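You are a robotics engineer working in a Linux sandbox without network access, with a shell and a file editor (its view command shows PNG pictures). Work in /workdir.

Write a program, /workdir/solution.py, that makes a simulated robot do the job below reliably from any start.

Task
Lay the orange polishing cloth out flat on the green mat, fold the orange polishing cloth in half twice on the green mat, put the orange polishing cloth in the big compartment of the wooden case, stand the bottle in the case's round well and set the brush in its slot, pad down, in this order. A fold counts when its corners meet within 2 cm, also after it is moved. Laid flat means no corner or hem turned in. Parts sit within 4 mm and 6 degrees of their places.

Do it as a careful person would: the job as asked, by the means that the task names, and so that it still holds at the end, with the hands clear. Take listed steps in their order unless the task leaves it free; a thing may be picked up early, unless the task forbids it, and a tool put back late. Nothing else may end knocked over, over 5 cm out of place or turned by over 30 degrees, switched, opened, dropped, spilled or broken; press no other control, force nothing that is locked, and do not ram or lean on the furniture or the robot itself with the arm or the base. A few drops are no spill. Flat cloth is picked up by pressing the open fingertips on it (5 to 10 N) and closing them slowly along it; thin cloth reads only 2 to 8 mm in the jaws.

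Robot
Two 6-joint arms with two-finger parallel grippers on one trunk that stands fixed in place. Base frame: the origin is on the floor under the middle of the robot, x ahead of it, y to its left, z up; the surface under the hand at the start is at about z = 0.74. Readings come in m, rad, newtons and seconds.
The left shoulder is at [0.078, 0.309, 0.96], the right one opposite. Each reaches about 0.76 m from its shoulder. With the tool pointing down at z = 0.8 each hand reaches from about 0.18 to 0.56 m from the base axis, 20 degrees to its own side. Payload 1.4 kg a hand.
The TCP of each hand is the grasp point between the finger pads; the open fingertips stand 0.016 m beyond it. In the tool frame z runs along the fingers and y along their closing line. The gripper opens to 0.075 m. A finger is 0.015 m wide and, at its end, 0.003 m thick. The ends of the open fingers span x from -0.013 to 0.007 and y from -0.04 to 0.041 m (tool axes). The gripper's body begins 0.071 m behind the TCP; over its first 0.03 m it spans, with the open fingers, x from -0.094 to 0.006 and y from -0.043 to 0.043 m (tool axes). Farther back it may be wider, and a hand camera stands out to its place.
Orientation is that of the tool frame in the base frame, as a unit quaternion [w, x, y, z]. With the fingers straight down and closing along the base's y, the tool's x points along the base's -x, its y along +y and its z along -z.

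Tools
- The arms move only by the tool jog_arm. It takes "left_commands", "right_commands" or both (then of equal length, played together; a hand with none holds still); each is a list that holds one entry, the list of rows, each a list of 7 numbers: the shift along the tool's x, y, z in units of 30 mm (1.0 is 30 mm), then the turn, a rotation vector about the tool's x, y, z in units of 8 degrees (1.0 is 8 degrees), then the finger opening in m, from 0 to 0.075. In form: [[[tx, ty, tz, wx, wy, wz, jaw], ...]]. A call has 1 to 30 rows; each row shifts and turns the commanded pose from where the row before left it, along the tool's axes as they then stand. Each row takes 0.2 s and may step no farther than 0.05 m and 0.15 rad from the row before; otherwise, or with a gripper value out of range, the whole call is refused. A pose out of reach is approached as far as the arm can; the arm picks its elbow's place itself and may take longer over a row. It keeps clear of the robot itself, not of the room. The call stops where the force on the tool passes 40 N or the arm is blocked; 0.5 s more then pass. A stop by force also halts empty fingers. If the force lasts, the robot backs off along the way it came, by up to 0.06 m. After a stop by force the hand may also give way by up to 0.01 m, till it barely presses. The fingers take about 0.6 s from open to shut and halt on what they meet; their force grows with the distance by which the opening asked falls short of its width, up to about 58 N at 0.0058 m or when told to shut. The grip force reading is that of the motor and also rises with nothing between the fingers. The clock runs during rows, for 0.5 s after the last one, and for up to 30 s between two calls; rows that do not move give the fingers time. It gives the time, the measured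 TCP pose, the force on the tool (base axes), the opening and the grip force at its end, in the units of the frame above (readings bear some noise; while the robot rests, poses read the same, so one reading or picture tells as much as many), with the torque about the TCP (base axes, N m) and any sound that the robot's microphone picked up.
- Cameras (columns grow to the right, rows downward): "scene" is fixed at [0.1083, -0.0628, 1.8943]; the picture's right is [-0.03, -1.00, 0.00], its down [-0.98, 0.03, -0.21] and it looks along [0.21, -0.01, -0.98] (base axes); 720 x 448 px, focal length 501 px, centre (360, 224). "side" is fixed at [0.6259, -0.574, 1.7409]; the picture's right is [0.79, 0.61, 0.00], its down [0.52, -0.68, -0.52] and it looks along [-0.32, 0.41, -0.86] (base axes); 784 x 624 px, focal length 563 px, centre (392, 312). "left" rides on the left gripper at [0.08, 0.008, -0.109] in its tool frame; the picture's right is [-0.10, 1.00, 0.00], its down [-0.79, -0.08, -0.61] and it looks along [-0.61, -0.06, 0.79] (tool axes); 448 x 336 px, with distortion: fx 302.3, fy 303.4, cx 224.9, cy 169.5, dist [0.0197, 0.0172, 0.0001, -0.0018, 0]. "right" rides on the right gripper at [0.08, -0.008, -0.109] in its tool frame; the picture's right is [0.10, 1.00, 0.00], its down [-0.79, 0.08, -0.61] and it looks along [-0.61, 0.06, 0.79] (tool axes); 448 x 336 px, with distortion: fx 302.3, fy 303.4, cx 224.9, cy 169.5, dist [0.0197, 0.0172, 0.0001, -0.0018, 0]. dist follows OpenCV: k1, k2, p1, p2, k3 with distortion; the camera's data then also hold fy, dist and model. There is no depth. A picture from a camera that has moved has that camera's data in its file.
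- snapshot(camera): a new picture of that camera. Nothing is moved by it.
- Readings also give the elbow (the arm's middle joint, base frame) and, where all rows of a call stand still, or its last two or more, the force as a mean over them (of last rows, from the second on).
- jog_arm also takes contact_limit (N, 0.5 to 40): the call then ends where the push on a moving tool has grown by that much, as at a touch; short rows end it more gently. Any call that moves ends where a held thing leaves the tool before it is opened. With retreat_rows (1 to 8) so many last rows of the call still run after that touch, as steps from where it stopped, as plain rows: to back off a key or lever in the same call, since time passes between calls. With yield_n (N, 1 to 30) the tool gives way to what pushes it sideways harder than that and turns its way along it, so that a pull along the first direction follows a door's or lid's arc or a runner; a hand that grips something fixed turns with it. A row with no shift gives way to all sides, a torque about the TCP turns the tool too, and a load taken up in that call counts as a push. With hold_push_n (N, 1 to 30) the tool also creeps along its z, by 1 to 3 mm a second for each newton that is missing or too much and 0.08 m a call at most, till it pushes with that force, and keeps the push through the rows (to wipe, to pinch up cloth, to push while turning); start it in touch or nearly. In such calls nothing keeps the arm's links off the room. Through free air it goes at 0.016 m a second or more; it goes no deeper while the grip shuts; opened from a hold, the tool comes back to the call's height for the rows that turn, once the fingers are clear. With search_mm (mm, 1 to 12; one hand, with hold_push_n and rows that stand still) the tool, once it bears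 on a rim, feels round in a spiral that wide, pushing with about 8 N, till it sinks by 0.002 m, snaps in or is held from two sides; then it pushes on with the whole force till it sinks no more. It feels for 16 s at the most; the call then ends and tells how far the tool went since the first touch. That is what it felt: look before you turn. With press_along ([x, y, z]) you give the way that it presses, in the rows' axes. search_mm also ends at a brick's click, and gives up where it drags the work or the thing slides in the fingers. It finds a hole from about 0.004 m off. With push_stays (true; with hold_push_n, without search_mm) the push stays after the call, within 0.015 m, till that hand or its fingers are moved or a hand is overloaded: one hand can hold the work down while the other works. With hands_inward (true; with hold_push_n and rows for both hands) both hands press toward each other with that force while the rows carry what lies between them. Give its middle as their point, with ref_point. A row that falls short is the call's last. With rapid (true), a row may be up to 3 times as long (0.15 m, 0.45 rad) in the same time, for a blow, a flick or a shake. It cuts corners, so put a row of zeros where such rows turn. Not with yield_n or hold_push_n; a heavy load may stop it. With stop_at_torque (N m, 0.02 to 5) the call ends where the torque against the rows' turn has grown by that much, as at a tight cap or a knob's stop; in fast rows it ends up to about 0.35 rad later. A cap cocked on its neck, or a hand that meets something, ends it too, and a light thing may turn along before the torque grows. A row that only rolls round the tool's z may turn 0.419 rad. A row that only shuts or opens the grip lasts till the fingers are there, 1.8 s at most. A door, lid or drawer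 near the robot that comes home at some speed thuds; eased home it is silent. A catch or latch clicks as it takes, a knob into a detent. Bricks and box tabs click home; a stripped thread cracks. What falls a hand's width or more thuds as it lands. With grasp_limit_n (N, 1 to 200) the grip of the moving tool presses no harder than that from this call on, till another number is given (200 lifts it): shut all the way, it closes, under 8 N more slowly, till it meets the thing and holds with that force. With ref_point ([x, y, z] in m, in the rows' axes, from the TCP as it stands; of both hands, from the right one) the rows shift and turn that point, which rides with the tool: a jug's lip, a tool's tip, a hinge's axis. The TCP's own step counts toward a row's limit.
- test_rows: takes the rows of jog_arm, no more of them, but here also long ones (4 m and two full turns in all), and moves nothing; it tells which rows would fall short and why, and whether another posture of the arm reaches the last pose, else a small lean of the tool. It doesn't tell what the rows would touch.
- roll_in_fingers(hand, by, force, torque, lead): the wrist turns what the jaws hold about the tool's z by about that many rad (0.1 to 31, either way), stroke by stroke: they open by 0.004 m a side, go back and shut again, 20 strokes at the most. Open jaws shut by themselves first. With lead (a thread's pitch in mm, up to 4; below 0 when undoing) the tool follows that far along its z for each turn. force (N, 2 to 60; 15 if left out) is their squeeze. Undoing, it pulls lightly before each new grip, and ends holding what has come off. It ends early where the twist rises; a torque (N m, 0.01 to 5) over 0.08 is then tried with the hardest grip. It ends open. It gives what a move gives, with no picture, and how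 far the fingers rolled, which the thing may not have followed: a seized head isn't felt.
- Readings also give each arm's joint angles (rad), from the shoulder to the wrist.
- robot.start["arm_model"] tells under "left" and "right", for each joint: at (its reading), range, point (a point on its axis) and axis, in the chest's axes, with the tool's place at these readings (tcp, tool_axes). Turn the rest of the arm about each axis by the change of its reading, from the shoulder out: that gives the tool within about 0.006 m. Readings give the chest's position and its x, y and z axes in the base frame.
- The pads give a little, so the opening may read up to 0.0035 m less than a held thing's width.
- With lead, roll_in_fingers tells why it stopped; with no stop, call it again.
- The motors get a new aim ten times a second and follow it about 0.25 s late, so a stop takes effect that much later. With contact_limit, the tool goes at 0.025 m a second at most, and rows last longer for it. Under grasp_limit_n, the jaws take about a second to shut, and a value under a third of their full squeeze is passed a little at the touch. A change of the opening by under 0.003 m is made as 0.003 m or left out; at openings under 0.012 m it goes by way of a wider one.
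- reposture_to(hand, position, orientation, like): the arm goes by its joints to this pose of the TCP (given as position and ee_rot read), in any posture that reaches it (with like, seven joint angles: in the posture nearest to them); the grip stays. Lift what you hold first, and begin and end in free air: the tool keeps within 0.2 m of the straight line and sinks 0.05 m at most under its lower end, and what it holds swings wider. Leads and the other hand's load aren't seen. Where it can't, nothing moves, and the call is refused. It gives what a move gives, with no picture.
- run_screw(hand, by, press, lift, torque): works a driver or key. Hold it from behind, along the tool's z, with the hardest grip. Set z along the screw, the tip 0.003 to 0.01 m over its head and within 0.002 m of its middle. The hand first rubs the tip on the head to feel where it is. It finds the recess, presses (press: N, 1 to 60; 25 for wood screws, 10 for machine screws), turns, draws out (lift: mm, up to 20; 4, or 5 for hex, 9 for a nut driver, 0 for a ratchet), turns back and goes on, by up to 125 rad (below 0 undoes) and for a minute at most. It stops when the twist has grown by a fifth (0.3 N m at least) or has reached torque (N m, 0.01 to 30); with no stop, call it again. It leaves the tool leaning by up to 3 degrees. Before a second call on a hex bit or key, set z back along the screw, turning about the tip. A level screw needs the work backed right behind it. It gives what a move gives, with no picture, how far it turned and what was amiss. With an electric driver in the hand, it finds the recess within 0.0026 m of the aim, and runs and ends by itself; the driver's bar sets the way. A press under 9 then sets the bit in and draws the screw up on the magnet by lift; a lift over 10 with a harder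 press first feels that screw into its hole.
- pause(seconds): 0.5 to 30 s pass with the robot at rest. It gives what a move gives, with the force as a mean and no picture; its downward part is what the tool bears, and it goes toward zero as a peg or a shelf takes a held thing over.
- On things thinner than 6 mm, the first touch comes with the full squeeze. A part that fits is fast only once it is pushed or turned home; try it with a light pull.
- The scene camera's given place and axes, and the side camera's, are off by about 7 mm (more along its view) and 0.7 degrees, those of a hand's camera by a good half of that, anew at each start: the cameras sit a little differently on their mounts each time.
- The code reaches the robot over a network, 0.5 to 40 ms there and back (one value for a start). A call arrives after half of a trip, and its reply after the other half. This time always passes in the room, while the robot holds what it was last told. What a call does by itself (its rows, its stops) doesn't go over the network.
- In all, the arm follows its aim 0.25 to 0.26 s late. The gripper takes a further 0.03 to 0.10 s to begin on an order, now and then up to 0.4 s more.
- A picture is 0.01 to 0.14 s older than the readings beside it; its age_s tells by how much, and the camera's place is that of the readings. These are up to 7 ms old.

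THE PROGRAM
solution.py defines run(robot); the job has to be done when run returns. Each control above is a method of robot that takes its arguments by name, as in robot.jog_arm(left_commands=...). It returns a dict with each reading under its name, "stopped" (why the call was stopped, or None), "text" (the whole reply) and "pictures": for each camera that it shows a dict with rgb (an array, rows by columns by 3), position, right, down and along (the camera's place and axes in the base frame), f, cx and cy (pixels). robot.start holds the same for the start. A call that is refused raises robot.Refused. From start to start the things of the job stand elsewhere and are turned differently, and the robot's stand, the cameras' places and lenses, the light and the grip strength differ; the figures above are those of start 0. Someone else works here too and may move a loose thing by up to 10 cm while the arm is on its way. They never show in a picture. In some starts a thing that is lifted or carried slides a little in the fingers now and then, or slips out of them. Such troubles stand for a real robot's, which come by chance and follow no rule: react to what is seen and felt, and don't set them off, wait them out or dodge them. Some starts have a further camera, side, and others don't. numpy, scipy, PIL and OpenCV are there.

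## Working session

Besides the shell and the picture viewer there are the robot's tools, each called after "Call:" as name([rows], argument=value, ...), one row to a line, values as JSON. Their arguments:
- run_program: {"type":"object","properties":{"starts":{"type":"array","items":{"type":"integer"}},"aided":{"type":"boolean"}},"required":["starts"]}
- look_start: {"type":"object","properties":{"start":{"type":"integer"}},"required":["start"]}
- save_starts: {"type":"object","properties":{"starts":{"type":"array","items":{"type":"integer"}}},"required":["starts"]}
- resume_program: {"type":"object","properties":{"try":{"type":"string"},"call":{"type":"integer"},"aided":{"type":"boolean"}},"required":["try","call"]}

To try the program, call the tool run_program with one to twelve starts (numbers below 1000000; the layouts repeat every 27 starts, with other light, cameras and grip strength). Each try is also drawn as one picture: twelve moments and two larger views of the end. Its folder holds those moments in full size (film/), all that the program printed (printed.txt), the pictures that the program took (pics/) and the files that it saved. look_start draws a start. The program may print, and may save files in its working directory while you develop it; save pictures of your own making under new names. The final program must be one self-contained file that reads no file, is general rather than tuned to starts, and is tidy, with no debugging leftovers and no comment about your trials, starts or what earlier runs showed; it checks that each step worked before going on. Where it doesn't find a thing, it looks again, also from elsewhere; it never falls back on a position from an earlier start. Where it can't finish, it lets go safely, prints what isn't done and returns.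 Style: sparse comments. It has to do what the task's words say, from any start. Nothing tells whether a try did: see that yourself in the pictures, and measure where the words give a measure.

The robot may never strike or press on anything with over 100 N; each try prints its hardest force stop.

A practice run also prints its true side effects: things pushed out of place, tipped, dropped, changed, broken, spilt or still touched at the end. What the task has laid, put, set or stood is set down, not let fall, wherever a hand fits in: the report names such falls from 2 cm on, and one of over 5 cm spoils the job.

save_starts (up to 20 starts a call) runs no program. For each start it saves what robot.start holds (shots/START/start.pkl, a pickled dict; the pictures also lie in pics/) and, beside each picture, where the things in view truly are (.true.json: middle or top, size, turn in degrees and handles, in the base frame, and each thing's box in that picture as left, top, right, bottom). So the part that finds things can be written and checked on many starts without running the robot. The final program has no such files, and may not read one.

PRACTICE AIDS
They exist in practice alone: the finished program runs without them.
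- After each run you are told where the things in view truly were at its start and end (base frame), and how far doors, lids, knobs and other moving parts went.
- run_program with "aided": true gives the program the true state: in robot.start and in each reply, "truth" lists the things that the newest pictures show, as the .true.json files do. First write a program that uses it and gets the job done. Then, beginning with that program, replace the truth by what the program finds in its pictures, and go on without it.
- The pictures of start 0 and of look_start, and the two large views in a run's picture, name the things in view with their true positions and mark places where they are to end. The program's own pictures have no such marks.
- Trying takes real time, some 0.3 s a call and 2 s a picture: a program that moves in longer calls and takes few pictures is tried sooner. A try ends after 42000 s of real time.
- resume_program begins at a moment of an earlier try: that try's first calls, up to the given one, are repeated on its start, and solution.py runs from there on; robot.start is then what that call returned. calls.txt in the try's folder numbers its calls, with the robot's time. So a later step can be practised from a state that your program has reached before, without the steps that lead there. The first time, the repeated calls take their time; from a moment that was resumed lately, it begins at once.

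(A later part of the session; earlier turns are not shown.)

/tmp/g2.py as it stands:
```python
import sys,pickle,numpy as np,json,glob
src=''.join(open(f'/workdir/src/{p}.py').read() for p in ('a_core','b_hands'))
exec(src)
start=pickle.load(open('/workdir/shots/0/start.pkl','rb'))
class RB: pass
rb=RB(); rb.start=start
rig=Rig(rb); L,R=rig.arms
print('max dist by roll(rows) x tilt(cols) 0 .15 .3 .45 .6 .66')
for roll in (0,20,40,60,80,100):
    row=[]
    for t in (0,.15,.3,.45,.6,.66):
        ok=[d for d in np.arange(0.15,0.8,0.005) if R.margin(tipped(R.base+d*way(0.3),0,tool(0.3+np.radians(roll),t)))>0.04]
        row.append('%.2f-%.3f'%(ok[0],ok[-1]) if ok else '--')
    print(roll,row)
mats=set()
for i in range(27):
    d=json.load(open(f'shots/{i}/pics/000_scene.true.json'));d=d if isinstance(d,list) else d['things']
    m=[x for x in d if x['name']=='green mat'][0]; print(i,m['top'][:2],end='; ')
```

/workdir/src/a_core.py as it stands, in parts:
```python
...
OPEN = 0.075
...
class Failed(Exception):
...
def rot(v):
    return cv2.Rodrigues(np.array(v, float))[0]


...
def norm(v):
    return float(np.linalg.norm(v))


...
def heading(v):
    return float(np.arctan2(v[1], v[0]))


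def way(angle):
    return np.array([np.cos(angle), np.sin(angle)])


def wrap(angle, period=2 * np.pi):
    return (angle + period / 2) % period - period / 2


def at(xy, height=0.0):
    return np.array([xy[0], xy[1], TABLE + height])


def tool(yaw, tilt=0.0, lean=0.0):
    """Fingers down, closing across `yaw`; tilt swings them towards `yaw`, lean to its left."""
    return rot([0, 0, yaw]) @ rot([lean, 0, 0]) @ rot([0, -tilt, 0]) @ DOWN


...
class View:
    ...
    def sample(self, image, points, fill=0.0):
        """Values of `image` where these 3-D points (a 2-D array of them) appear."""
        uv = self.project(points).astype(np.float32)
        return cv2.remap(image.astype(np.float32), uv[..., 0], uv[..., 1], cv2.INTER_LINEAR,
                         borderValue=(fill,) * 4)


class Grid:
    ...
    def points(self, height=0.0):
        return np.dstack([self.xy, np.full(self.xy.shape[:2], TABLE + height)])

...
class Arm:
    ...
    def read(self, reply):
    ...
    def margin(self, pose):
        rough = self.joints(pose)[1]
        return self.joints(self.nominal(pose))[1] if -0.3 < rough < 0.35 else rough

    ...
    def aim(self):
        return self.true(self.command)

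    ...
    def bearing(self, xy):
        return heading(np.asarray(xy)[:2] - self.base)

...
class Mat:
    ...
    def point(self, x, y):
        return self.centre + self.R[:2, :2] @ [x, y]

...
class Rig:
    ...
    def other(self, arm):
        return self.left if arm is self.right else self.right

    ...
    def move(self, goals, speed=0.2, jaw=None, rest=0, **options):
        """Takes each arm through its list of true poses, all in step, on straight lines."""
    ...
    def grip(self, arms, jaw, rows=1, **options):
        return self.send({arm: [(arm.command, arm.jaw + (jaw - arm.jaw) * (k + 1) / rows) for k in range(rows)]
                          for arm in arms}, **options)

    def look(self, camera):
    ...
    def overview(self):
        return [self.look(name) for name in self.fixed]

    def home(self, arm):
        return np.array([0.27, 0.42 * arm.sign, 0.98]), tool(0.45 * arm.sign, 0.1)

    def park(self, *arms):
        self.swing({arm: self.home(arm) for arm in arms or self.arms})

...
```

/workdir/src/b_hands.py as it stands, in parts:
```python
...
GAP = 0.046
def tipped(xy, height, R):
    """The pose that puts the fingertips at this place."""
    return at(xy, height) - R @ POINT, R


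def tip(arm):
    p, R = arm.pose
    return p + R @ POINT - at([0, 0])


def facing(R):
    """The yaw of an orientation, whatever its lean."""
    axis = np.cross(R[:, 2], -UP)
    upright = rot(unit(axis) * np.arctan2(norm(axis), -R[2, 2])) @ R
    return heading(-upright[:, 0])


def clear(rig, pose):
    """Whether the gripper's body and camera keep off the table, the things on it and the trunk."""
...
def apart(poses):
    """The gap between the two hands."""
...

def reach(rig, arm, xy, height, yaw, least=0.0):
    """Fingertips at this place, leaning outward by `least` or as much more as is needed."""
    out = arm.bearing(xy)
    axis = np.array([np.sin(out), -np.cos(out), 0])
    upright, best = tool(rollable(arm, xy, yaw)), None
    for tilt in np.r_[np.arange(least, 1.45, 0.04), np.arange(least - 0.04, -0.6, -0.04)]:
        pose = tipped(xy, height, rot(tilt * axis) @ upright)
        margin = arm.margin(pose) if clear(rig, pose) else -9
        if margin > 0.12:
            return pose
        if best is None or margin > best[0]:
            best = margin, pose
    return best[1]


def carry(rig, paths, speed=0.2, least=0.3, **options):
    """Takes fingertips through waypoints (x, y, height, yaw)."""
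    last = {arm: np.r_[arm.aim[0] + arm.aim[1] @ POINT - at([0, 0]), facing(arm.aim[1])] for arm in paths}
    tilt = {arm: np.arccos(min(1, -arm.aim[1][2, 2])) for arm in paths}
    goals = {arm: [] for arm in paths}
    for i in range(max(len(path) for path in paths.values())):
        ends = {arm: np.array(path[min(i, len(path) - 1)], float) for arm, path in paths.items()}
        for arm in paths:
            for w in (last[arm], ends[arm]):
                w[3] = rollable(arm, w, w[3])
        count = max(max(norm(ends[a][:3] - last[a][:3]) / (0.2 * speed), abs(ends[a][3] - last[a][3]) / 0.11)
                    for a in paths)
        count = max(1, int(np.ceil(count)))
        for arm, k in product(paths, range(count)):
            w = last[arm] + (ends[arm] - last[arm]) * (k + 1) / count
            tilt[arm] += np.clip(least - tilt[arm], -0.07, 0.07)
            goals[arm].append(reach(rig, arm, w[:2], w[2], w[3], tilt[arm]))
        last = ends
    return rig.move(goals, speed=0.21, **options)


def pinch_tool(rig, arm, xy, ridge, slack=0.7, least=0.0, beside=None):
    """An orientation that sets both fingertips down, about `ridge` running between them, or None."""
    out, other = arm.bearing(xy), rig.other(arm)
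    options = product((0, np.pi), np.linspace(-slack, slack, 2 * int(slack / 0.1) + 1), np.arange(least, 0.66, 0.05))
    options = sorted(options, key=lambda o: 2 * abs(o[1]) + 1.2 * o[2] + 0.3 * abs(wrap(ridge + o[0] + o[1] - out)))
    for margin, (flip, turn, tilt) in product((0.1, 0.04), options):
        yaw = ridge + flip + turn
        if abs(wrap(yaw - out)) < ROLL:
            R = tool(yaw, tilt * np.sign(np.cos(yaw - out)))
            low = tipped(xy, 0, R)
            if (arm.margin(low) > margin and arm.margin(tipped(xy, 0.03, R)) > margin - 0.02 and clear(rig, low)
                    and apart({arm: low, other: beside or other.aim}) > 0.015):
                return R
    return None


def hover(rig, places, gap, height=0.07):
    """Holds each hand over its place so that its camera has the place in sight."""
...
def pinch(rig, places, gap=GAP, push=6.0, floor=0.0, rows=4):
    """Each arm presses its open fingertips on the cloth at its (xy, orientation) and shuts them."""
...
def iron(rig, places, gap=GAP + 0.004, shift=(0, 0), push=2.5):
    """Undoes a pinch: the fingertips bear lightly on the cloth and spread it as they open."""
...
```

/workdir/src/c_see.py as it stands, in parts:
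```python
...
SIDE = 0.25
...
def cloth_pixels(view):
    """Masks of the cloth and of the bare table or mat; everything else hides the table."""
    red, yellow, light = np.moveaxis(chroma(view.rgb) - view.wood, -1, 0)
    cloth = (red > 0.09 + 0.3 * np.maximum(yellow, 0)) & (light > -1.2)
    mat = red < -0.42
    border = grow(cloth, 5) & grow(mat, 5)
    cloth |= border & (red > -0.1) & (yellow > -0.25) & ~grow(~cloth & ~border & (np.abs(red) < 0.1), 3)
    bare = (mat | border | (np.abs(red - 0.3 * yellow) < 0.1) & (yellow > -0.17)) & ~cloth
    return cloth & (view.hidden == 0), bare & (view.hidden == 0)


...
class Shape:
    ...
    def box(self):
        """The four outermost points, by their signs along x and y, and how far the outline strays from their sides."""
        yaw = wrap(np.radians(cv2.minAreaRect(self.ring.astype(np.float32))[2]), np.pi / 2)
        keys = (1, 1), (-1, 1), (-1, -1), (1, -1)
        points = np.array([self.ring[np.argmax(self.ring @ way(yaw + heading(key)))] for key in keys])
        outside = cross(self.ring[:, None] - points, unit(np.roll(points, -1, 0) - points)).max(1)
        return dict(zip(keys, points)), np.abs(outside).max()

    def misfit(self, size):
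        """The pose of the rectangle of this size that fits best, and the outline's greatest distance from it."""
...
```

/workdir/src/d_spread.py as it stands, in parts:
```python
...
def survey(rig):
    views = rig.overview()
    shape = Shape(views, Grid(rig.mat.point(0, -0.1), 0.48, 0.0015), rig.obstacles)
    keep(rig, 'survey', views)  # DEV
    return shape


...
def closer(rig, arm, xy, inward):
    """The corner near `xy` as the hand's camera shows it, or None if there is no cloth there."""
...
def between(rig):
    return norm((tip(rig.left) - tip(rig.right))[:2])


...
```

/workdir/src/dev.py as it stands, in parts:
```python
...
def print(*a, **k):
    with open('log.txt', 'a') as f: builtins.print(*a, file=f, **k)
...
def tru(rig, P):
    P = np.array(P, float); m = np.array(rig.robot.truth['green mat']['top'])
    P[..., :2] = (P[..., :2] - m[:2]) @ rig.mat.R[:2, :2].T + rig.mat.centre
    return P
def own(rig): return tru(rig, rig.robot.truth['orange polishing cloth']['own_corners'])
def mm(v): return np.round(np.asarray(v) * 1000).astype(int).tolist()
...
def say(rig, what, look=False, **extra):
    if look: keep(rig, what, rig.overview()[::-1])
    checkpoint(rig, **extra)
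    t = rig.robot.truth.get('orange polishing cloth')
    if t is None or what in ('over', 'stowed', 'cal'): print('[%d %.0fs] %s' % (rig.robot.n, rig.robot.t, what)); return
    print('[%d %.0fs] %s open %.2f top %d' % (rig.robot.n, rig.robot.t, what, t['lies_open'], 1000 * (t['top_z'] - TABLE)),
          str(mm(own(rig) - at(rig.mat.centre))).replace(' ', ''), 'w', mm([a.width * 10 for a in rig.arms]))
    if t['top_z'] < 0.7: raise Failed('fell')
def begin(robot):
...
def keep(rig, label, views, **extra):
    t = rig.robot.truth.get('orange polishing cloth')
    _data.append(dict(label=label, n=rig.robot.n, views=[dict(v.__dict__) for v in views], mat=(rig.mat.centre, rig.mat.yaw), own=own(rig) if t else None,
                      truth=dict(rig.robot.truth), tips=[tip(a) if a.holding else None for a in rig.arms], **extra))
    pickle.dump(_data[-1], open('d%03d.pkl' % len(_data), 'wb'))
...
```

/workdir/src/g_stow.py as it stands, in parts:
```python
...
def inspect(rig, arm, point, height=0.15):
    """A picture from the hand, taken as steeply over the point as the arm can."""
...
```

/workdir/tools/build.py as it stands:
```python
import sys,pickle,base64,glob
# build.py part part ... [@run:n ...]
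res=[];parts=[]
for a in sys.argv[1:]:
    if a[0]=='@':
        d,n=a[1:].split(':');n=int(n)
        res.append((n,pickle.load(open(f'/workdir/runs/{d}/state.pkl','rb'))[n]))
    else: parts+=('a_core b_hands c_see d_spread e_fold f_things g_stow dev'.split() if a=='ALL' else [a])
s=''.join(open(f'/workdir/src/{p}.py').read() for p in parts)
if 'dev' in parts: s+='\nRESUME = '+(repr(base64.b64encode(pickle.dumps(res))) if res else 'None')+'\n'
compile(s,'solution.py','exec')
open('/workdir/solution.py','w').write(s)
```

```bash
cd /workdir; cp src/e_fold.py src/old_fold.py; python3 - <<'E'
import re
p='src/b_hands.py'; s=open(p).read()
s=s.replace('''def pinch_tool(rig, arm, xy, ridge, slack=0.7, least=0.0, beside=None):''','''def pinch_tool(rig, arm, xy, ridge, slack=0.7, least=0.0, beside=None, flips=(0, np.pi)):''')
s=s.replace('''product((0, np.pi), np.linspace(-slack''','''product(flips, np.linspace(-slack''')
open(p,'w').write(s)
p='src/c_see.py'; s=open(p).read()
s=s.replace('''(np.abs(red - 0.3 * yellow) < 0.1) & (yellow > -0.17)) & ~cloth''','''(np.abs(red - 0.3 * yellow) < 0.1) & (yellow > -0.17) & (light > -1.1)) & ~cloth''')
open(p,'w').write(s)
E
cat > src/e_fold.py <<'E'


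# ---------------------------------------------------------------- folding and packing the cloth

STRIP, SQUARE = (SIDE, SIDE / 2), (SIDE / 2, SIDE / 2)


def unmoved(rig, arm, shape):
    """Whether the hand's camera still finds the cloth where the survey did."""
    view = rig.look(arm)
    cloth, bare = (view.sample(mask, shape.grid.points(0.004)) > 0.5 for mask in cloth_pixels(view))
    depth = ndi.distance_transform_edt(shape.mask) - ndi.distance_transform_edt(~shape.mask)
    depth *= shape.grid.step
    wrong = bare & (depth > 0.012) | cloth & (depth < -0.012) & (depth > -0.03)
    print('   unmoved', arm.side, int(wrong.sum() * shape.grid.step ** 2 * 1e6))  # DEV
    return wrong.sum() * shape.grid.step ** 2 < 0.0005


def fold_once(rig, shape):
    """Both hands lift the cloth by its middle line, give it a quarter turn and lay one half on the other."""
    mat, places = rig.mat, {}
    centre, yaw, _ = shape.misfit((SIDE, SIDE))
    for arm, inset, least in ((rig.left, 0.014, 0.15), (rig.right, 0.028, 0.0)):
        xy = centre + arm.sign * way(yaw + np.pi / 2) * (SIDE / 2 - inset)
        R = pinch_tool(rig, arm, xy, yaw - np.pi / 2, 0.3, least, rig.home(rig.other(arm)), [0])
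        if R is None:
            print('   no tool', arm.side)  # DEV
            return False
        print('   tool %s yaw %.2f tilt %.2f' % (arm.side, facing(R), np.arccos(-R[2, 2])))  # DEV
        places[arm], arm.body = (xy, R), wrap(yaw - facing(R))
    if not hover(rig, places, GAP) or not all(unmoved(rig, arm, shape) for arm in places):
        return False
    if not pinch(rig, places, GAP, 7.0, rows=8):
        iron(rig, places)
        return False
    say(rig, 'pinched1')  # DEV
    span = between(rig) + 0.006

    def go(path, **options):
        carry(rig, {arm: [[*(xy + arm.sign * span / 2 * way(turn + np.pi / 2)), height, turn - arm.body]
                          for xy, height, turn in path] for arm in rig.arms}, least=0.2, **options)

    crease = mat.point(np.clip(0.5 - mat.centre[0], -0.022, -0.01), np.clip(-0.11 - mat.centre[1], -0.16, 0.04))
    left, turn = way(mat.yaw + np.pi / 2), mat.yaw + np.pi / 2
    middle = (tip(rig.left) + tip(rig.right))[:2] / 2
    go([(middle, 0.15, yaw)], speed=0.1)
    go([(middle + (crease + 0.135 * left - middle) * t, 0.15, yaw + (turn - yaw) * t) for t in np.linspace(0, 1, 9)[1:]],
       speed=0.12, rest=4)
    say(rig, 'hang1')  # DEV
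    go([(crease + s * left, height, turn) for s, height in ((0.125, 0.125), (0.075, 0.075), (0, 0.012))], speed=0.1)
    for arm in rig.arms:
        arm.holding = 0.0
    rig.grip(rig.arms, 0.03, 3)
    go([(crease - 0.02 * left, 0.02, turn), (crease - 0.03 * left, 0.07, turn)], speed=0.1)
    return True


def nip(rig, arm, xy, inward, depth, least=0.0):
    """Takes all layers of a corner: the fingertips stand on the mat either side of it and sweep it up."""
    gap = min(OPEN, 2 * depth + 0.03)
    R = pinch_tool(rig, arm, xy + depth * inward, heading(inward), 0.3, least, flips=[0])
    if R is None or not hover(rig, {arm: (xy, R)}, gap):
        print('   no tool', arm.side)  # DEV
        return False
    seen = closer(rig, arm, xy, inward)
    if seen is None:
        return False
    print('   nip', arm.side, 'miss', mm(np.sort(np.linalg.norm(own(rig)[:, :2] - seen[0], axis=1))), 'yaw %.2f tilt %.2f' % (facing(R), np.arccos(-R[2, 2])))  # DEV
    return pinch(rig, {arm: (seen[0] + depth * inward, R)}, gap, 5.0, rows=7)


def fold_twice(rig, shape, deep=0.022, shallow=0.012):
    """Hangs the strip by its near end, draws its tail out on the mat and brings the held end back on to it."""
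    left, right, mat = rig.left, rig.right, rig.mat
    corners, yaw = shape.box()[0], shape.misfit(STRIP)[1]
    depth = {left: deep, right: shallow}
    if not nip(rig, right, corners[-1, -1], way(yaw + np.pi / 4), shallow, 0.2):
        return False
    carry(rig, {right: [[*tip(right)[:2], 0.02, yaw]] * 11}, least=0.75)
    shot(rig, right, 'f'); say(rig, 'crease held')  # DEV
    if not nip(rig, left, corners[-1, 1], way(yaw - np.pi / 4), deep, 0.15):
        return False
    shot(rig, left, 'f'); say(rig, 'held2', shape=None)  # DEV
    return lay_double(rig, depth, yaw)


def lay_double(rig, depth, yaw):
    left, right, mat = rig.left, rig.right, rig.mat

    def go(ends, path, **options):
        ahead = heading(ends[left] - ends[right]) - np.pi / 2
        carry(rig, {arm: [[*(xy + depth[arm] * way(ahead - arm.sign * np.pi / 4) + s * way(ahead)), height,
                           ahead - 0.35 * arm.sign] for s, height in path] for arm, xy in ends.items()},
              least=0.6, **options)
        print('    apart', mm(apart({a: a.aim for a in rig.arms})), [a.force.round(0).tolist() for a in rig.arms])  # DEV

    middle = (tip(left) + tip(right))[:2] / 2 - 0.012 * way(yaw)
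    go({arm: middle + arm.sign * SIDE / 4 * way(yaw + np.pi / 2) for arm in rig.arms}, [(0.01, 0.06), (0.05, 0.16)], speed=0.15)
    x, y = np.clip(0.38 - mat.centre[0], -0.115, -0.05), np.clip(-0.02 - mat.centre[1], -0.09, 0.09)
    ends = {arm: mat.point(x, y + arm.sign * SIDE / 4) for arm in rig.arms}
    go(ends, [(-0.065, 0.245)], speed=0.15, rest=4)
    say(rig, 'hang2')  # DEV
    go(ends, [(-0.01, 0.19), (0.12, 0.085)], speed=0.12)
    corners = survey(rig).box()[0]
    ends = {arm: corners[-1, arm.sign] for arm in rig.arms}
    say(rig, 'far %s' % [mm(xy - mat.centre) for xy in ends.values()], True)  # DEV
    go(ends, [(0.11, 0.09), (0.07, 0.06), (0.03, 0.04)], speed=0.1)
    all3(rig, 'f'); say(rig, 'near', ends=[ends[left], ends[right]])  # DEV
    go(ends, [(0.0, 0.018)], speed=0.08, rest=1)
    all3(rig, 'f'); say(rig, 'down')  # DEV
    ahead = heading(ends[left] - ends[right]) - np.pi / 2
    right.holding = 0.0
    rig.grip([right], 0.03, 3)
    carry(rig, {right: [[*(tip(right)[:2] - 0.02 * way(ahead + np.pi / 4)), 0.07, ahead]]}, least=0.6, speed=0.1)
    rig.park(right)
    inward = way(ahead - np.pi / 4)
    R = tool(heading(inward), 0.6)
    rig.move({left: tipped(ends[left] + depth[left] * inward, 0.012, R)}, speed=0.1, rest=1)
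    all3(rig, 'f'); say(rig, 'down L')  # DEV
    left.holding = 0.0
    rig.grip([left], 0.045, 4)
    rig.move({left: [tipped(ends[left] + s * inward, h, R) for s, h in ((0.0, 0.014), (-0.02, 0.07))]}, speed=0.1)
    all3(rig, 'f'); say(rig, 'free')  # DEV
    return True
E
cat >> src/dev.py <<'E'
def shot(rig, arm, label): keep(rig, label, [rig.look(arm)])
def all3(rig, label, third='side'):
    for cam in (rig.left, rig.right, third if third in rig.fixed else 'scene'): shot(rig, cam, label)
def closeups(rig, what):
    rig.park(); views = rig.overview()[::-1]
    c = at(tru(rig, rig.robot.truth['orange polishing cloth']['centre']))
    keep(rig, what, views + [inspect(rig, rig.left, c, 0.17)])
    rig.park(); say(rig, what)
E
cat > src/exp33.py <<'E'
def main(robot):
    global LIMIT
    LIMIT = 3000
    rig = begin(robot)
    rig.park(); shape = survey(rig)
    if not fold_once(rig, shape): raise Failed('fold1')
    closeups(rig, 'ONCE'); shape = survey(rig)
    print('   strip misfit', mm(shape.misfit(STRIP)[2]))
    if not fold_twice(rig, shape): raise Failed('fold2')
    closeups(rig, 'TWICE'); shape = survey(rig)
    print('   square misfit', mm(shape.misfit(SQUARE)[2]))
E
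python3 tools/build.py ALL exp33 @036_start8:144 @038_start17:113 @038_start0:97 @038_start11:135 @038_start14:158
```

```text
(no output)
```

Call:
resume_program(try="038_start17", call=113, aided=true)

```text
start 17: the program ran to its end; ended at 248 s after 33 calls; force stops 0; side effects: care cloth is still touched; picture: runs/051_start17/film.png
truly, at the start (base frame, m): orange polishing cloth middle [0.537, -0.404, 0.756], its own corners [[0.508, -0.298, 0.741], [0.546, -0.376, 0.741], [0.597, -0.468, 0.741], [0.564, -0.379, 0.741]], 28% lying open; green mat top [0.525, -0.055, 0.74], turned -90.0 degrees; big compartment of the wooden case top [0.485, 0.298, 0.75], turned -90.0 degrees; cleaner bottle middle [0.471, 0.549, 0.789], turned 42.0 degrees; record brush middle [0.449, 0.432, 0.76], turned -81.0 degrees; cleaning job tray middle [0.485, 0.31, 0.747], turned -90.0 degrees; wooden case middle [0.485, 0.268, 0.758], turned -90.0 degrees
truly, at the end (base frame, m): orange polishing cloth middle [0.492, -0.021, 0.755], its own corners [[0.405, -0.011, 0.774], [0.404, -0.022, 0.753], [0.607, 0.007, 0.741], [0.608, 0.002, 0.743]], 25% lying open; green mat top [0.525, -0.055, 0.74], turned -90.0 degrees; big compartment of the wooden case top [0.485, 0.298, 0.75], turned -90.0 degrees; cleaner bottle middle [0.471, 0.549, 0.789], turned 42.0 degrees; record brush middle [0.449, 0.432, 0.76], turned -81.0 degrees; wooden case middle [0.485, 0.268, 0.758], turned -90.0 degrees; cleaning job tray middle [0.485, 0.31, 0.747], turned -90.0 degrees
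truly, parts that move: channel one fader slides from 0 (shut) to 70 (open) mm: 0 at the start, 0 to 0 on the way, 0 at the end; channel two fader slides from 0 (shut) to 70 (open) mm: 8 at the start, 8 to 8 on the way, 8 at the end; channel three fader slides from 0 (shut) to 70 (open) mm: 4 at the start, 4 to 4 on the way, 4 at the end; channel four fader slides from 0 (shut) to 70 (open) mm: 0 at the start, 0 to 0 on the way, 0 at the end
```

```bash
cd /workdir; d=$(ls -d runs/* | tail -1); echo $d; cut -c1-200 $d/log.txt; CROP=0 python3 tools/raw.py $d f 6 260
```

```text
runs/051_start17
   tool left yaw -1.56 tilt 0.15
   tool right yaw -1.41 tilt 0.00
   unmoved left 0
   unmoved right 0
[123 210s] pinched1 open 0.85 top 26 [[100,163,8],[-114,160,9],[-108,-93,2],[103,-85,4]] w [18, 21]
   ! 125 right hand out of reach, approached as far as the arm can: row 18 (row 18: the arm would meet the other arm; short by 0.007 m and 0.052 rad)
[125 216s] hang1 open 0.13 top 177 [[-130,86,37],[-130,62,42],[123,62,59],[118,73,57]] w [18, 21]
   ! 126 right hand out of reach, approached as far as the arm can: row 1 (row 1: the arm would meet the other arm; short by 0.012 m and 0.035 rad)
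   ! 128 left hand out of reach, approached as far as the arm can: row 1 (row 1: the arm would meet the other arm; short by 0.013 m and 0.0 rad)
[134 231s] ONCE open 0.29 top 33 [[-145,75,1],[-150,54,1],[100,71,1],[103,67,2]] w [297, 299]
   strip misfit 42
   nip right miss [41, 62, 250, 252] yaw 0.94 tilt 0.20
[144 245s] crease held open 0.25 top 63 [[-120,43,34],[-121,32,13],[82,63,1],[83,58,3]] w [297, 23]
EXC <run_path>.Failed: fold2 []
```

```bash
cd /workdir; ls runs/051_start17/film runs/051_start17/pics | tr '\n' ' '; tail -n 30 runs/051_start17/calls.txt | cut -c1-150 | head -24
```

```text
runs/051_start17/film: 00_0s.png 01_17s.png 02_38s.png 03_49s.png 04_74s.png 05_93s.png 06_119s.png 07_146s.png 08_176s.png 09_194s.png 10_224s.png 11_248s.png  runs/051_start17/pics: 138_side.json 138_side.png 140_scene.json 140_scene.png 141_side.json 141_side.png 143_left.json 143_left.png 144_right.json 144_right.png 157_scene.json 157_scene.png 158_side.json 158_side.png 160_left.json 160_left.png 162_scene.json 162_scene.png 163_side.json 163_side.png 165_right.json 165_right.png 172_right.json 172_right.png 174_left.json 174_left.png 117 197.9 s jog_arm
118 198.0 s snapshot
119 198.1 s snapshot
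120 199.3 s jog_arm
121 200.7 s jog_arm
122 208.7 s jog_arm
123 209.9 s jog_arm
124 212.1 s jog_arm
125 216.4 s jog_arm
126 217.3 s jog_arm
127 219.0 s jog_arm
128 220.0 s jog_arm
129 224.0 s jog_arm
130 224.0 s snapshot
131 224.1 s snapshot
132 227.4 s jog_arm
133 227.5 s snapshot
134 230.9 s jog_arm
135 230.9 s snapshot
136 230.9 s snapshot
137 234.5 s jog_arm
138 234.5 s snapshot
139 235.7 s jog_arm
140 237.1 s jog_arm
```

View /workdir/runs/051_start17/film.png

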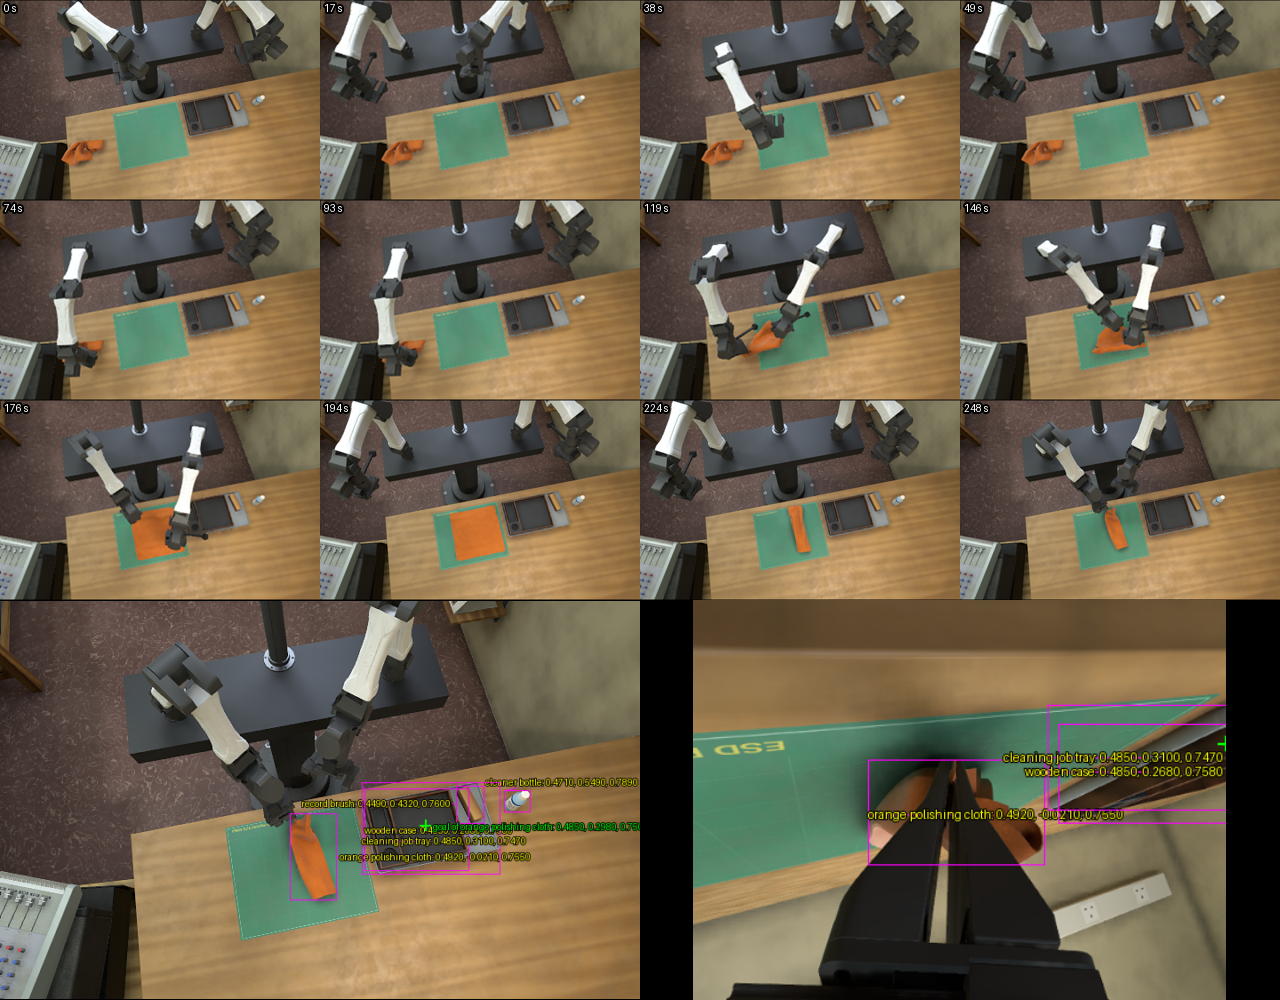

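```bash
cd /workdir; cat > /tmp/g4.py <<'E'
exec(open('/tmp/g2.py').read().split("print('max dist")[0])
for mx,my in ((0.525,-0.055),(0.425,-0.055),(0.575,-0.055)):
    rig.obstacles=[(np.array([mx-0.04,my+0.365]),np.array([0.0975,0.1675]),0.035)]
    print('mat',mx,my)
    cx=mx+np.clip(0.5-mx,-0.022,-0.01)
    for turn in (60,75,90):
        row=[]
        t=np.radians(turn)
        for least in (0.2,0.45,0.65):
            for s,h in ((0.135,0.15),(0.075,0.075),(0,0.012)):
                c=np.array([cx,-0.11])+s*way(t)
                P={a:reach(rig,a,c+a.sign*0.106*way(t+np.pi/2),h,t-np.pi/2+(0.15 if a is R else 0),least if a is L else 0.2) for a in rig.arms}
                row.append('%3d t%.2f'%(1000*apart(P),np.arccos(-P[R][1][2,2])))
        print('  turn',turn,' | '.join(row))
E
python3 /tmp/g4.py
```

```text
mat 0.525 -0.055
  turn 60  34 t0.80 |  13 t0.56 |   4 t0.32 |  51 t0.80 |  38 t0.56 |  34 t0.32 |  65 t0.80 |  59 t0.56 |  58 t0.32
  turn 75  29 t0.80 |  10 t0.60 |  -1 t0.40 |  47 t0.80 |  36 t0.60 |  27 t0.40 |  57 t0.80 |  56 t0.60 |  49 t0.40
  turn 90   7 t0.80 |   3 t0.60 |  -7 t0.48 |  37 t0.80 |  27 t0.60 |  17 t0.48 |  46 t0.80 |  45 t0.60 |  37 t0.48
mat 0.425 -0.055
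  turn 60  15 t0.52 |   8 t0.24 |   7 t0.20 |  42 t0.52 |  39 t0.24 |  38 t0.20 |  63 t0.52 |  63 t0.24 |  62 t0.20
  turn 75  11 t0.52 |   3 t0.28 |   1 t0.20 |  39 t0.52 |  33 t0.28 |  31 t0.20 |  60 t0.52 |  56 t0.28 |  54 t0.20
  turn 90   4 t0.52 |  -4 t0.32 |  -5 t0.20 |  30 t0.52 |  22 t0.32 |  20 t0.20 |  50 t0.52 |  44 t0.32 |  41 t0.20
mat 0.575 -0.055
  turn 60  57 t1.00 |  36 t0.76 |  16 t0.52 |  58 t1.00 |  47 t0.76 |  34 t0.52 |  65 t1.00 |  61 t0.76 |  55 t0.52
  turn 75  36 t1.00 |  27 t0.80 |  18 t0.60 |  51 t1.00 |  42 t0.80 |  31 t0.60 |  59 t1.00 |  51 t0.80 |  50 t0.60
  turn 90  -2 t0.96 | -13 t0.80 |  16 t0.64 |  29 t0.96 |  30 t0.80 |  24 t0.64 |  48 t0.96 |  39 t0.80 |  36 t0.64
```

```bash
cd /workdir; python3 - <<'E'
p='src/b_hands.py'; s=open(p).read()
s=s.replace('''    """Takes fingertips through waypoints (x, y, height, yaw)."""
''','''    """Takes fingertips through waypoints (x, y, height, yaw); `least` is the lean of both hands, or of each."""
    least = dict(zip(rig.arms, np.broadcast_to(least, 2)))
''').replace("np.clip(least - tilt[arm], -0.07, 0.07)","np.clip(least[arm] - tilt[arm], -0.07, 0.07)")
open(p,'w').write(s)
p='src/e_fold.py'; s=open(p).read()
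s=s.replace("for arm in rig.arms}, least=0.2, **options)","for arm in rig.arms}, least=(0.6, 0.2), **options)")
open(p,'w').write(s)
E
python3 tools/build.py ALL exp33 @036_start8:144 @038_start17:113 @038_start0:97 @038_start11:135 @038_start14:158
```

```text
(no output)
```

Call:
resume_program(try="038_start17", call=113, aided=true)

```text
start 17: the program ran to its end; ended at 249 s after 33 calls; force stops 0; side effects: care cloth is still touched; picture: runs/052_start17/film.png
truly, at the start (base frame, m): orange polishing cloth middle [0.537, -0.404, 0.756], its own corners [[0.508, -0.298, 0.741], [0.546, -0.376, 0.741], [0.597, -0.468, 0.741], [0.564, -0.379, 0.741]], 28% lying open; green mat top [0.525, -0.055, 0.74], turned -90.0 degrees; big compartment of the wooden case top [0.485, 0.298, 0.75], turned -90.0 degrees; cleaner bottle middle [0.471, 0.549, 0.789], turned 42.0 degrees; record brush middle [0.449, 0.432, 0.76], turned -81.0 degrees; cleaning job tray middle [0.485, 0.31, 0.747], turned -90.0 degrees; wooden case middle [0.485, 0.268, 0.758], turned -90.0 degrees
truly, at the end (base frame, m): orange polishing cloth middle [0.496, -0.088, 0.75], its own corners [[0.361, -0.063, 0.741], [0.401, -0.068, 0.741], [0.626, -0.036, 0.741], [0.608, -0.022, 0.746]], 44% lying open; green mat top [0.525, -0.055, 0.74], turned -90.0 degrees; big compartment of the wooden case top [0.485, 0.298, 0.75], turned -90.0 degrees; cleaner bottle middle [0.471, 0.549, 0.789], turned 42.0 degrees; record brush middle [0.449, 0.432, 0.76], turned -81.0 degrees; wooden case middle [0.485, 0.268, 0.758], turned -90.0 degrees; cleaning job tray middle [0.485, 0.31, 0.747], turned -90.0 degrees
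truly, parts that move: channel one fader slides from 0 (shut) to 70 (open) mm: 0 at the start, 0 to 0 on the way, 0 at the end; channel two fader slides from 0 (shut) to 70 (open) mm: 8 at the start, 8 to 8 on the way, 8 at the end; channel three fader slides from 0 (shut) to 70 (open) mm: 4 at the start, 4 to 4 on the way, 4 at the end; channel four fader slides from 0 (shut) to 70 (open) mm: 0 at the start, 0 to 0 on the way, 0 at the end
```

```bash
cd /workdir; d=$(ls -d runs/* | tail -1); echo $d; cut -c1-200 $d/log.txt; CROP=0 python3 tools/raw.py $d f 6 260
```

```text
runs/052_start17
   tool left yaw -1.56 tilt 0.15
   tool right yaw -1.41 tilt 0.00
   unmoved left 0
   unmoved right 0
[123 205s] pinched1 open 0.84 top 29 [[99,164,7],[-112,161,9],[-108,-92,2],[103,-85,4]] w [18, 18]
[125 212s] hang1 open 0.14 top 178 [[-117,80,40],[-121,51,52],[120,74,61],[115,81,59]] w [18, 18]
[134 231s] ONCE open 0.48 top 33 [[-136,55,5],[-120,17,1],[118,28,1],[114,45,4]] w [297, 297]
   strip misfit 12
   nip right miss [88, 125, 269, 272] yaw 0.78 tilt 0.20
[144 245s] crease held open 0.44 top 52 [[-164,-9,1],[-124,-14,1],[101,20,1],[83,34,6]] w [297, 25]
EXC <run_path>.Failed: fold2 []
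```

View /workdir/view/t.png

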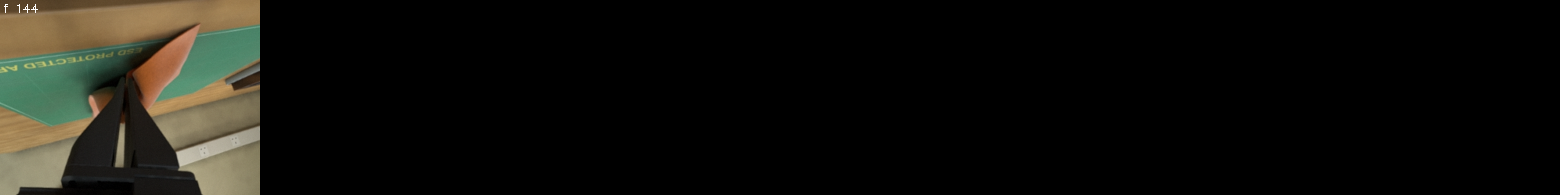

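```bash
cd /workdir; D=1 H=0.17 V=0,1,2 C=3 python3 tools/cl.py ONCE 420 runs/052_start17
```

```text
(no output)
```

View /workdir/view/t.png

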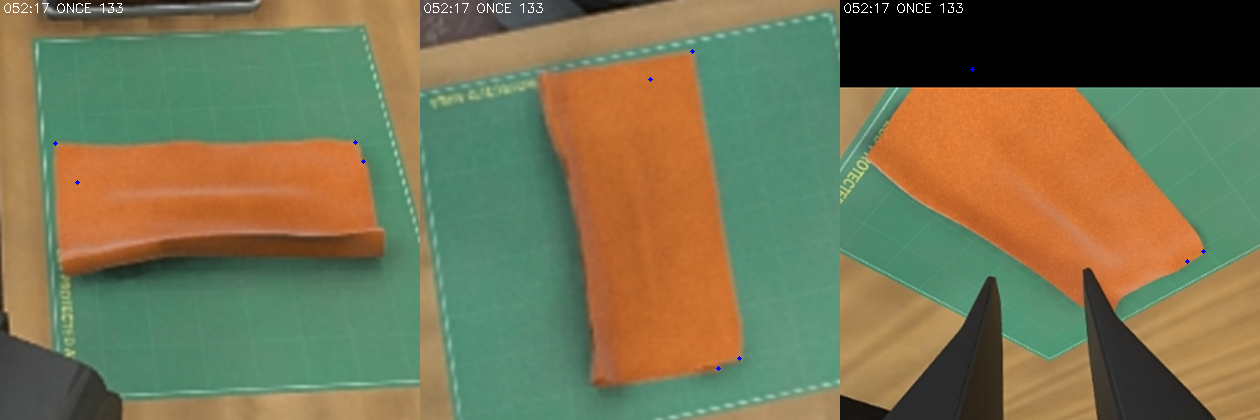

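```bash
cd /workdir; cat > /tmp/g5.py <<'E'
exec(open('/tmp/g2.py').read().split("print('max dist")[0])
for mx,my in ((0.525,-0.055),(0.425,-0.055),(0.575,-0.055)):
    rig.obstacles=[(np.array([mx-0.04,my+0.365]),np.array([0.0975,0.1675]),0.035)]
    print('mat',mx,my)
    x=mx-0.128;y0=-0.07
    for t,l in ((0.6,0),(0.3,0.4),(0.4,0.3),(0.15,0.6)):
        pl=tipped([x+0.016,y0+0.046],0.015,rot([-l,0,0])@tool(-np.pi/4,t))
        print('  L',t,l,clear(rig,pl),'%.2f'%L.margin(pl),[[int(1000*apart({L:pl,R:tipped([x+0.008,y0-0.055],0,tool(np.radians(y),tt))})) for tt in (0,0.2,0.4,0.6)] for y in (45,30)])
E
python3 /tmp/g5.py
```

```text
mat 0.525 -0.055
  L 0.6 0 True 0.54 [[-19, -5, 8, 26], [-7, 0, 8, 21]]
  L 0.3 0.4 True 0.52 [[-5, 13, 31, 52], [5, 18, 31, 48]]
  L 0.4 0.3 True 0.54 [[-6, 10, 27, 47], [4, 16, 27, 43]]
  L 0.15 0.6 True 0.50 [[5, 23, 43, 65], [15, 28, 43, 61]]
mat 0.425 -0.055
  L 0.6 0 True 0.68 [[-19, -5, 8, 26], [-7, 0, 8, 21]]
  L 0.3 0.4 True 0.68 [[-5, 13, 31, 52], [5, 18, 31, 48]]
  L 0.4 0.3 True 0.69 [[-6, 10, 27, 47], [4, 16, 27, 43]]
  L 0.15 0.6 True 0.67 [[5, 23, 43, 65], [15, 28, 43, 61]]
mat 0.575 -0.055
  L 0.6 0 True 0.46 [[-19, -5, 8, 26], [-7, 0, 8, 21]]
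  L 0.3 0.4 True 0.42 [[-5, 13, 31, 52], [5, 18, 31, 48]]
  L 0.4 0.3 True 0.44 [[-6, 10, 27, 47], [4, 16, 27, 43]]
  L 0.15 0.6 True 0.38 [[5, 23, 43, 65], [15, 28, 43, 61]]
```

```bash
cd /workdir; python3 - <<'E'
p='src/b_hands.py'; s=open(p).read()
s=s.replace('''def reach(rig, arm, xy, height, yaw, least=0.0):
    """Fingertips at this place, leaning outward by `least` or as much more as is needed."""
    out = arm.bearing(xy)
''','''def reach(rig, arm, xy, height, yaw, least=0.0, skew=0.0):
    """Fingertips at this place, leaning by `least` or as much more as is needed; `skew` keeps the wrist to its side."""
    out = arm.bearing(xy) - arm.sign * skew
''').replace("def carry(rig, paths, speed=0.2, least=0.3, **options):","def carry(rig, paths, speed=0.2, least=0.3, skew=0.0, **options):").replace("w[3], tilt[arm]))","w[3], tilt[arm], skew))")
open(p,'w').write(s)
E
cat > /tmp/g3.py <<'E'
exec(open('/tmp/g2.py').read().split("print('max dist")[0])
for mx,my in ((0.425,-0.055),(0.525,-0.155),(0.575,-0.055)):
    rig.obstacles=[(np.array([mx-0.04,my+0.365]),np.array([0.0975,0.1675]),0.035)]
    print('mat',mx,my)
    y0=np.clip(-0.02-my,-0.09,0.09)+my
    for skew in (0.4,0.6,0.8):
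        row=[]
        for least in (0.5,0.65):
            for s,h in ((0,0.012),(-0.065,0.245),(0.12,0.085)):
                x=mx+np.clip(0.38-mx,-0.115,-0.05)+s+0.012
                P={a:reach(rig,a,np.array([x,y0+a.sign*0.05]),h,-a.sign*np.radians(45),least,skew) for a in rig.arms}
                row.append('%3d t%.2f m%.2f'%(1000*apart(P),max(np.arccos(-p[1][2,2]) for p in P.values()),min(a.margin(p) for a,p in P.items())))
        print('  skew',skew,' | '.join(row))
E
python3 /tmp/g3.py
```

```text
mat 0.425 -0.055
  skew 0.4  26 t0.50 m0.58 |  31 t0.50 m0.45 |  16 t0.50 m0.31 |  41 t0.65 m0.58 |  65 t0.65 m0.52 |  46 t0.65 m0.41
  skew 0.6  35 t0.50 m0.55 |  38 t0.50 m0.42 |  29 t0.50 m0.27 |  56 t0.65 m0.56 |  73 t0.65 m0.49 |  62 t0.65 m0.37
  skew 0.8  39 t0.50 m0.51 |  39 t0.50 m0.38 |  36 t0.50 m0.20 |  60 t0.65 m0.52 |  74 t0.65 m0.44 |  71 t0.65 m0.29
mat 0.525 -0.155
  skew 0.4  22 t0.50 m0.46 |  27 t0.50 m0.33 |  17 t0.54 m0.15 |  53 t0.65 m0.53 |  60 t0.65 m0.43 |  42 t0.65 m0.26
  skew 0.6  32 t0.50 m0.42 |  36 t0.50 m0.29 |  40 t0.62 m0.16 |  66 t0.65 m0.49 |  70 t0.65 m0.38 |  59 t0.65 m0.19
  skew 0.8  38 t0.50 m0.37 |  39 t0.50 m0.24 |  63 t0.74 m0.14 |  73 t0.65 m0.43 |  74 t0.65 m0.32 |  79 t0.73 m0.13
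mat 0.575 -0.055
  skew 0.4  19 t0.50 m0.43 |  24 t0.50 m0.32 |  26 t0.62 m0.15 |  49 t0.65 m0.51 |  56 t0.65 m0.41 |  38 t0.65 m0.18
  skew 0.6  30 t0.50 m0.39 |  34 t0.50 m0.28 |  59 t0.70 m0.15 |  64 t0.65 m0.47 |  68 t0.65 m0.37 |  61 t0.69 m0.14
  skew 0.8  37 t0.50 m0.34 |  39 t0.50 m0.22 |  99 t0.86 m0.14 |  72 t0.65 m0.40 |  74 t0.65 m0.31 |  98 t0.85 m0.13
```

```bash
cd /workdir; python3 - <<'E'
p='src/e_fold.py'; s=open(p).read()
a=s.index("    crease = mat.point(np.clip(0.5"); b=s.index("def nip(")
s=s[:a]+'''    crease = mat.point(np.clip(0.5 - mat.centre[0], -0.018, -0.005), np.clip(-0.13 - mat.centre[1], -0.15, -0.015))
    left, turn = way(mat.yaw + np.pi / 2), mat.yaw + np.pi / 2
    middle = (tip(rig.left) + tip(rig.right))[:2] / 2
    go([(middle, 0.135, yaw)], speed=0.1)
    go([(middle + (crease + 0.18 * left - middle) * t, 0.135, yaw + (turn - yaw) * t) for t in np.linspace(0, 1, 9)[1:]],
       speed=0.12, rest=4)
    say(rig, 'hang1')  # DEV
    arc = (0.165, 0.105), (0.11, 0.09), (0.06, 0.06), (0.025, 0.03), (0, 0.008)
    go([(crease + s * left, height, turn) for s, height in arc], speed=0.1, rest=1)
    all3(rig, 'f'); say(rig, 'down1')  # DEV
    for arm in rig.arms:
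        arm.holding = 0.0
    rig.grip(rig.arms, 0.02, 2)
    go([(crease - s * left, height, turn) for s, height in ((0.035, 0.01), (0.045, 0.07))], speed=0.08)
    all3(rig, 'f')  # DEV
    return True


'''+s[b:]
a=s.index("    if not nip(rig, right, corners"); b=s.index("    return lay_double")
s=s[:a]+'''    if not nip(rig, left, corners[-1, 1], way(yaw - np.pi / 4), deep, 0.15):
        return False
    shot(rig, left, 'f')  # DEV
    rig.move({left: reach(rig, left, tip(left)[:2], 0.012, facing(left.aim[1]), 0.6, 0.7)}, speed=0.1)
    shot(rig, left, 'f'); say(rig, 'free corners held')  # DEV
    if not nip(rig, right, corners[-1, -1], way(yaw + np.pi / 4), shallow, 0.4):
        return False
    shot(rig, right, 'f'); say(rig, 'held2', shape=None)  # DEV
'''+s[b:]
s=s.replace('''ahead - 0.35 * arm.sign] for s, height in path] for arm, xy in ends.items()},
              least=0.6, **options)''','''ahead - arm.sign * np.pi / 4] for s, height in path] for arm, xy in ends.items()},
              least=0.55, skew=0.6, **options)''')
s=s.replace("0.07, ahead]]}, least=0.6, speed=0.1)","0.07, ahead + np.pi / 4]]}, least=0.55, skew=0.6, speed=0.1)")
open(p,'w').write(s)
E
python3 tools/build.py ALL exp33 @036_start8:144 @038_start17:113 @038_start0:97 @038_start11:135 @038_start14:158
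```

```text
(no output)
```

Call:
resume_program(try="038_start17", call=113, aided=true)

```text
start 17: the program ran to its end; ended at 258 s after 40 calls; force stops 0; side effects: care cloth is still touched; picture: runs/053_start17/film.png
truly, at the start (base frame, m): orange polishing cloth middle [0.537, -0.404, 0.756], its own corners [[0.508, -0.298, 0.741], [0.546, -0.376, 0.741], [0.597, -0.468, 0.741], [0.564, -0.379, 0.741]], 28% lying open; green mat top [0.525, -0.055, 0.74], turned -90.0 degrees; big compartment of the wooden case top [0.485, 0.298, 0.75], turned -90.0 degrees; cleaner bottle middle [0.471, 0.549, 0.789], turned 42.0 degrees; record brush middle [0.449, 0.432, 0.76], turned -81.0 degrees; cleaning job tray middle [0.485, 0.31, 0.747], turned -90.0 degrees; wooden case middle [0.485, 0.268, 0.758], turned -90.0 degrees
truly, at the end (base frame, m): orange polishing cloth middle [0.507, -0.076, 0.748], its own corners [[0.393, -0.011, 0.754], [0.41, -0.035, 0.747], [0.624, -0.012, 0.741], [0.614, -0.013, 0.745]], 42% lying open; green mat top [0.525, -0.055, 0.74], turned -90.0 degrees; big compartment of the wooden case top [0.485, 0.298, 0.75], turned -90.0 degrees; cleaner bottle middle [0.471, 0.549, 0.789], turned 42.0 degrees; record brush middle [0.449, 0.432, 0.76], turned -81.0 degrees; wooden case middle [0.485, 0.268, 0.758], turned -90.0 degrees; cleaning job tray middle [0.485, 0.31, 0.747], turned -90.0 degrees
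truly, parts that move: channel one fader slides from 0 (shut) to 70 (open) mm: 0 at the start, 0 to 0 on the way, 0 at the end; channel two fader slides from 0 (shut) to 70 (open) mm: 8 at the start, 8 to 8 on the way, 8 at the end; channel three fader slides from 0 (shut) to 70 (open) mm: 4 at the start, 4 to 4 on the way, 4 at the end; channel four fader slides from 0 (shut) to 70 (open) mm: 0 at the start, 0 to 0 on the way, 0 at the end
```

```bash
cd /workdir; d=$(ls -d runs/* | tail -1); echo $d; cut -c1-200 $d/log.txt; CROP=0 python3 tools/raw.py $d f 6 260
```

```text
runs/053_start17
   tool left yaw -1.56 tilt 0.15
   tool right yaw -1.41 tilt 0.00
   unmoved left 0
   unmoved right 0
[123 206s] pinched1 open 0.85 top 27 [[100,164,8],[-114,160,9],[-109,-93,1],[103,-86,4]] w [18, 18]
[125 213s] hang1 open 0.13 top 164 [[-115,105,26],[-121,76,39],[123,99,46],[117,109,46]] w [18, 18]
[129 216s] down1 open 0.45 top 32 [[-135,31,14],[-118,13,1],[121,32,1],[117,34,5]] w [18, 18]
[140 233s] ONCE open 0.51 top 17 [[-131,29,17],[-118,13,1],[121,33,1],[116,31,6]] w [196, 198]
   strip misfit 4
   nip left miss [6, 15, 242, 247] yaw -0.76 tilt 0.15
[151 255s] free corners held open 0.42 top 43 [[-132,43,14],[-115,19,7],[99,44,1],[89,43,5]] w [30, 198]
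EXC <run_path>.Failed: fold2 []
```

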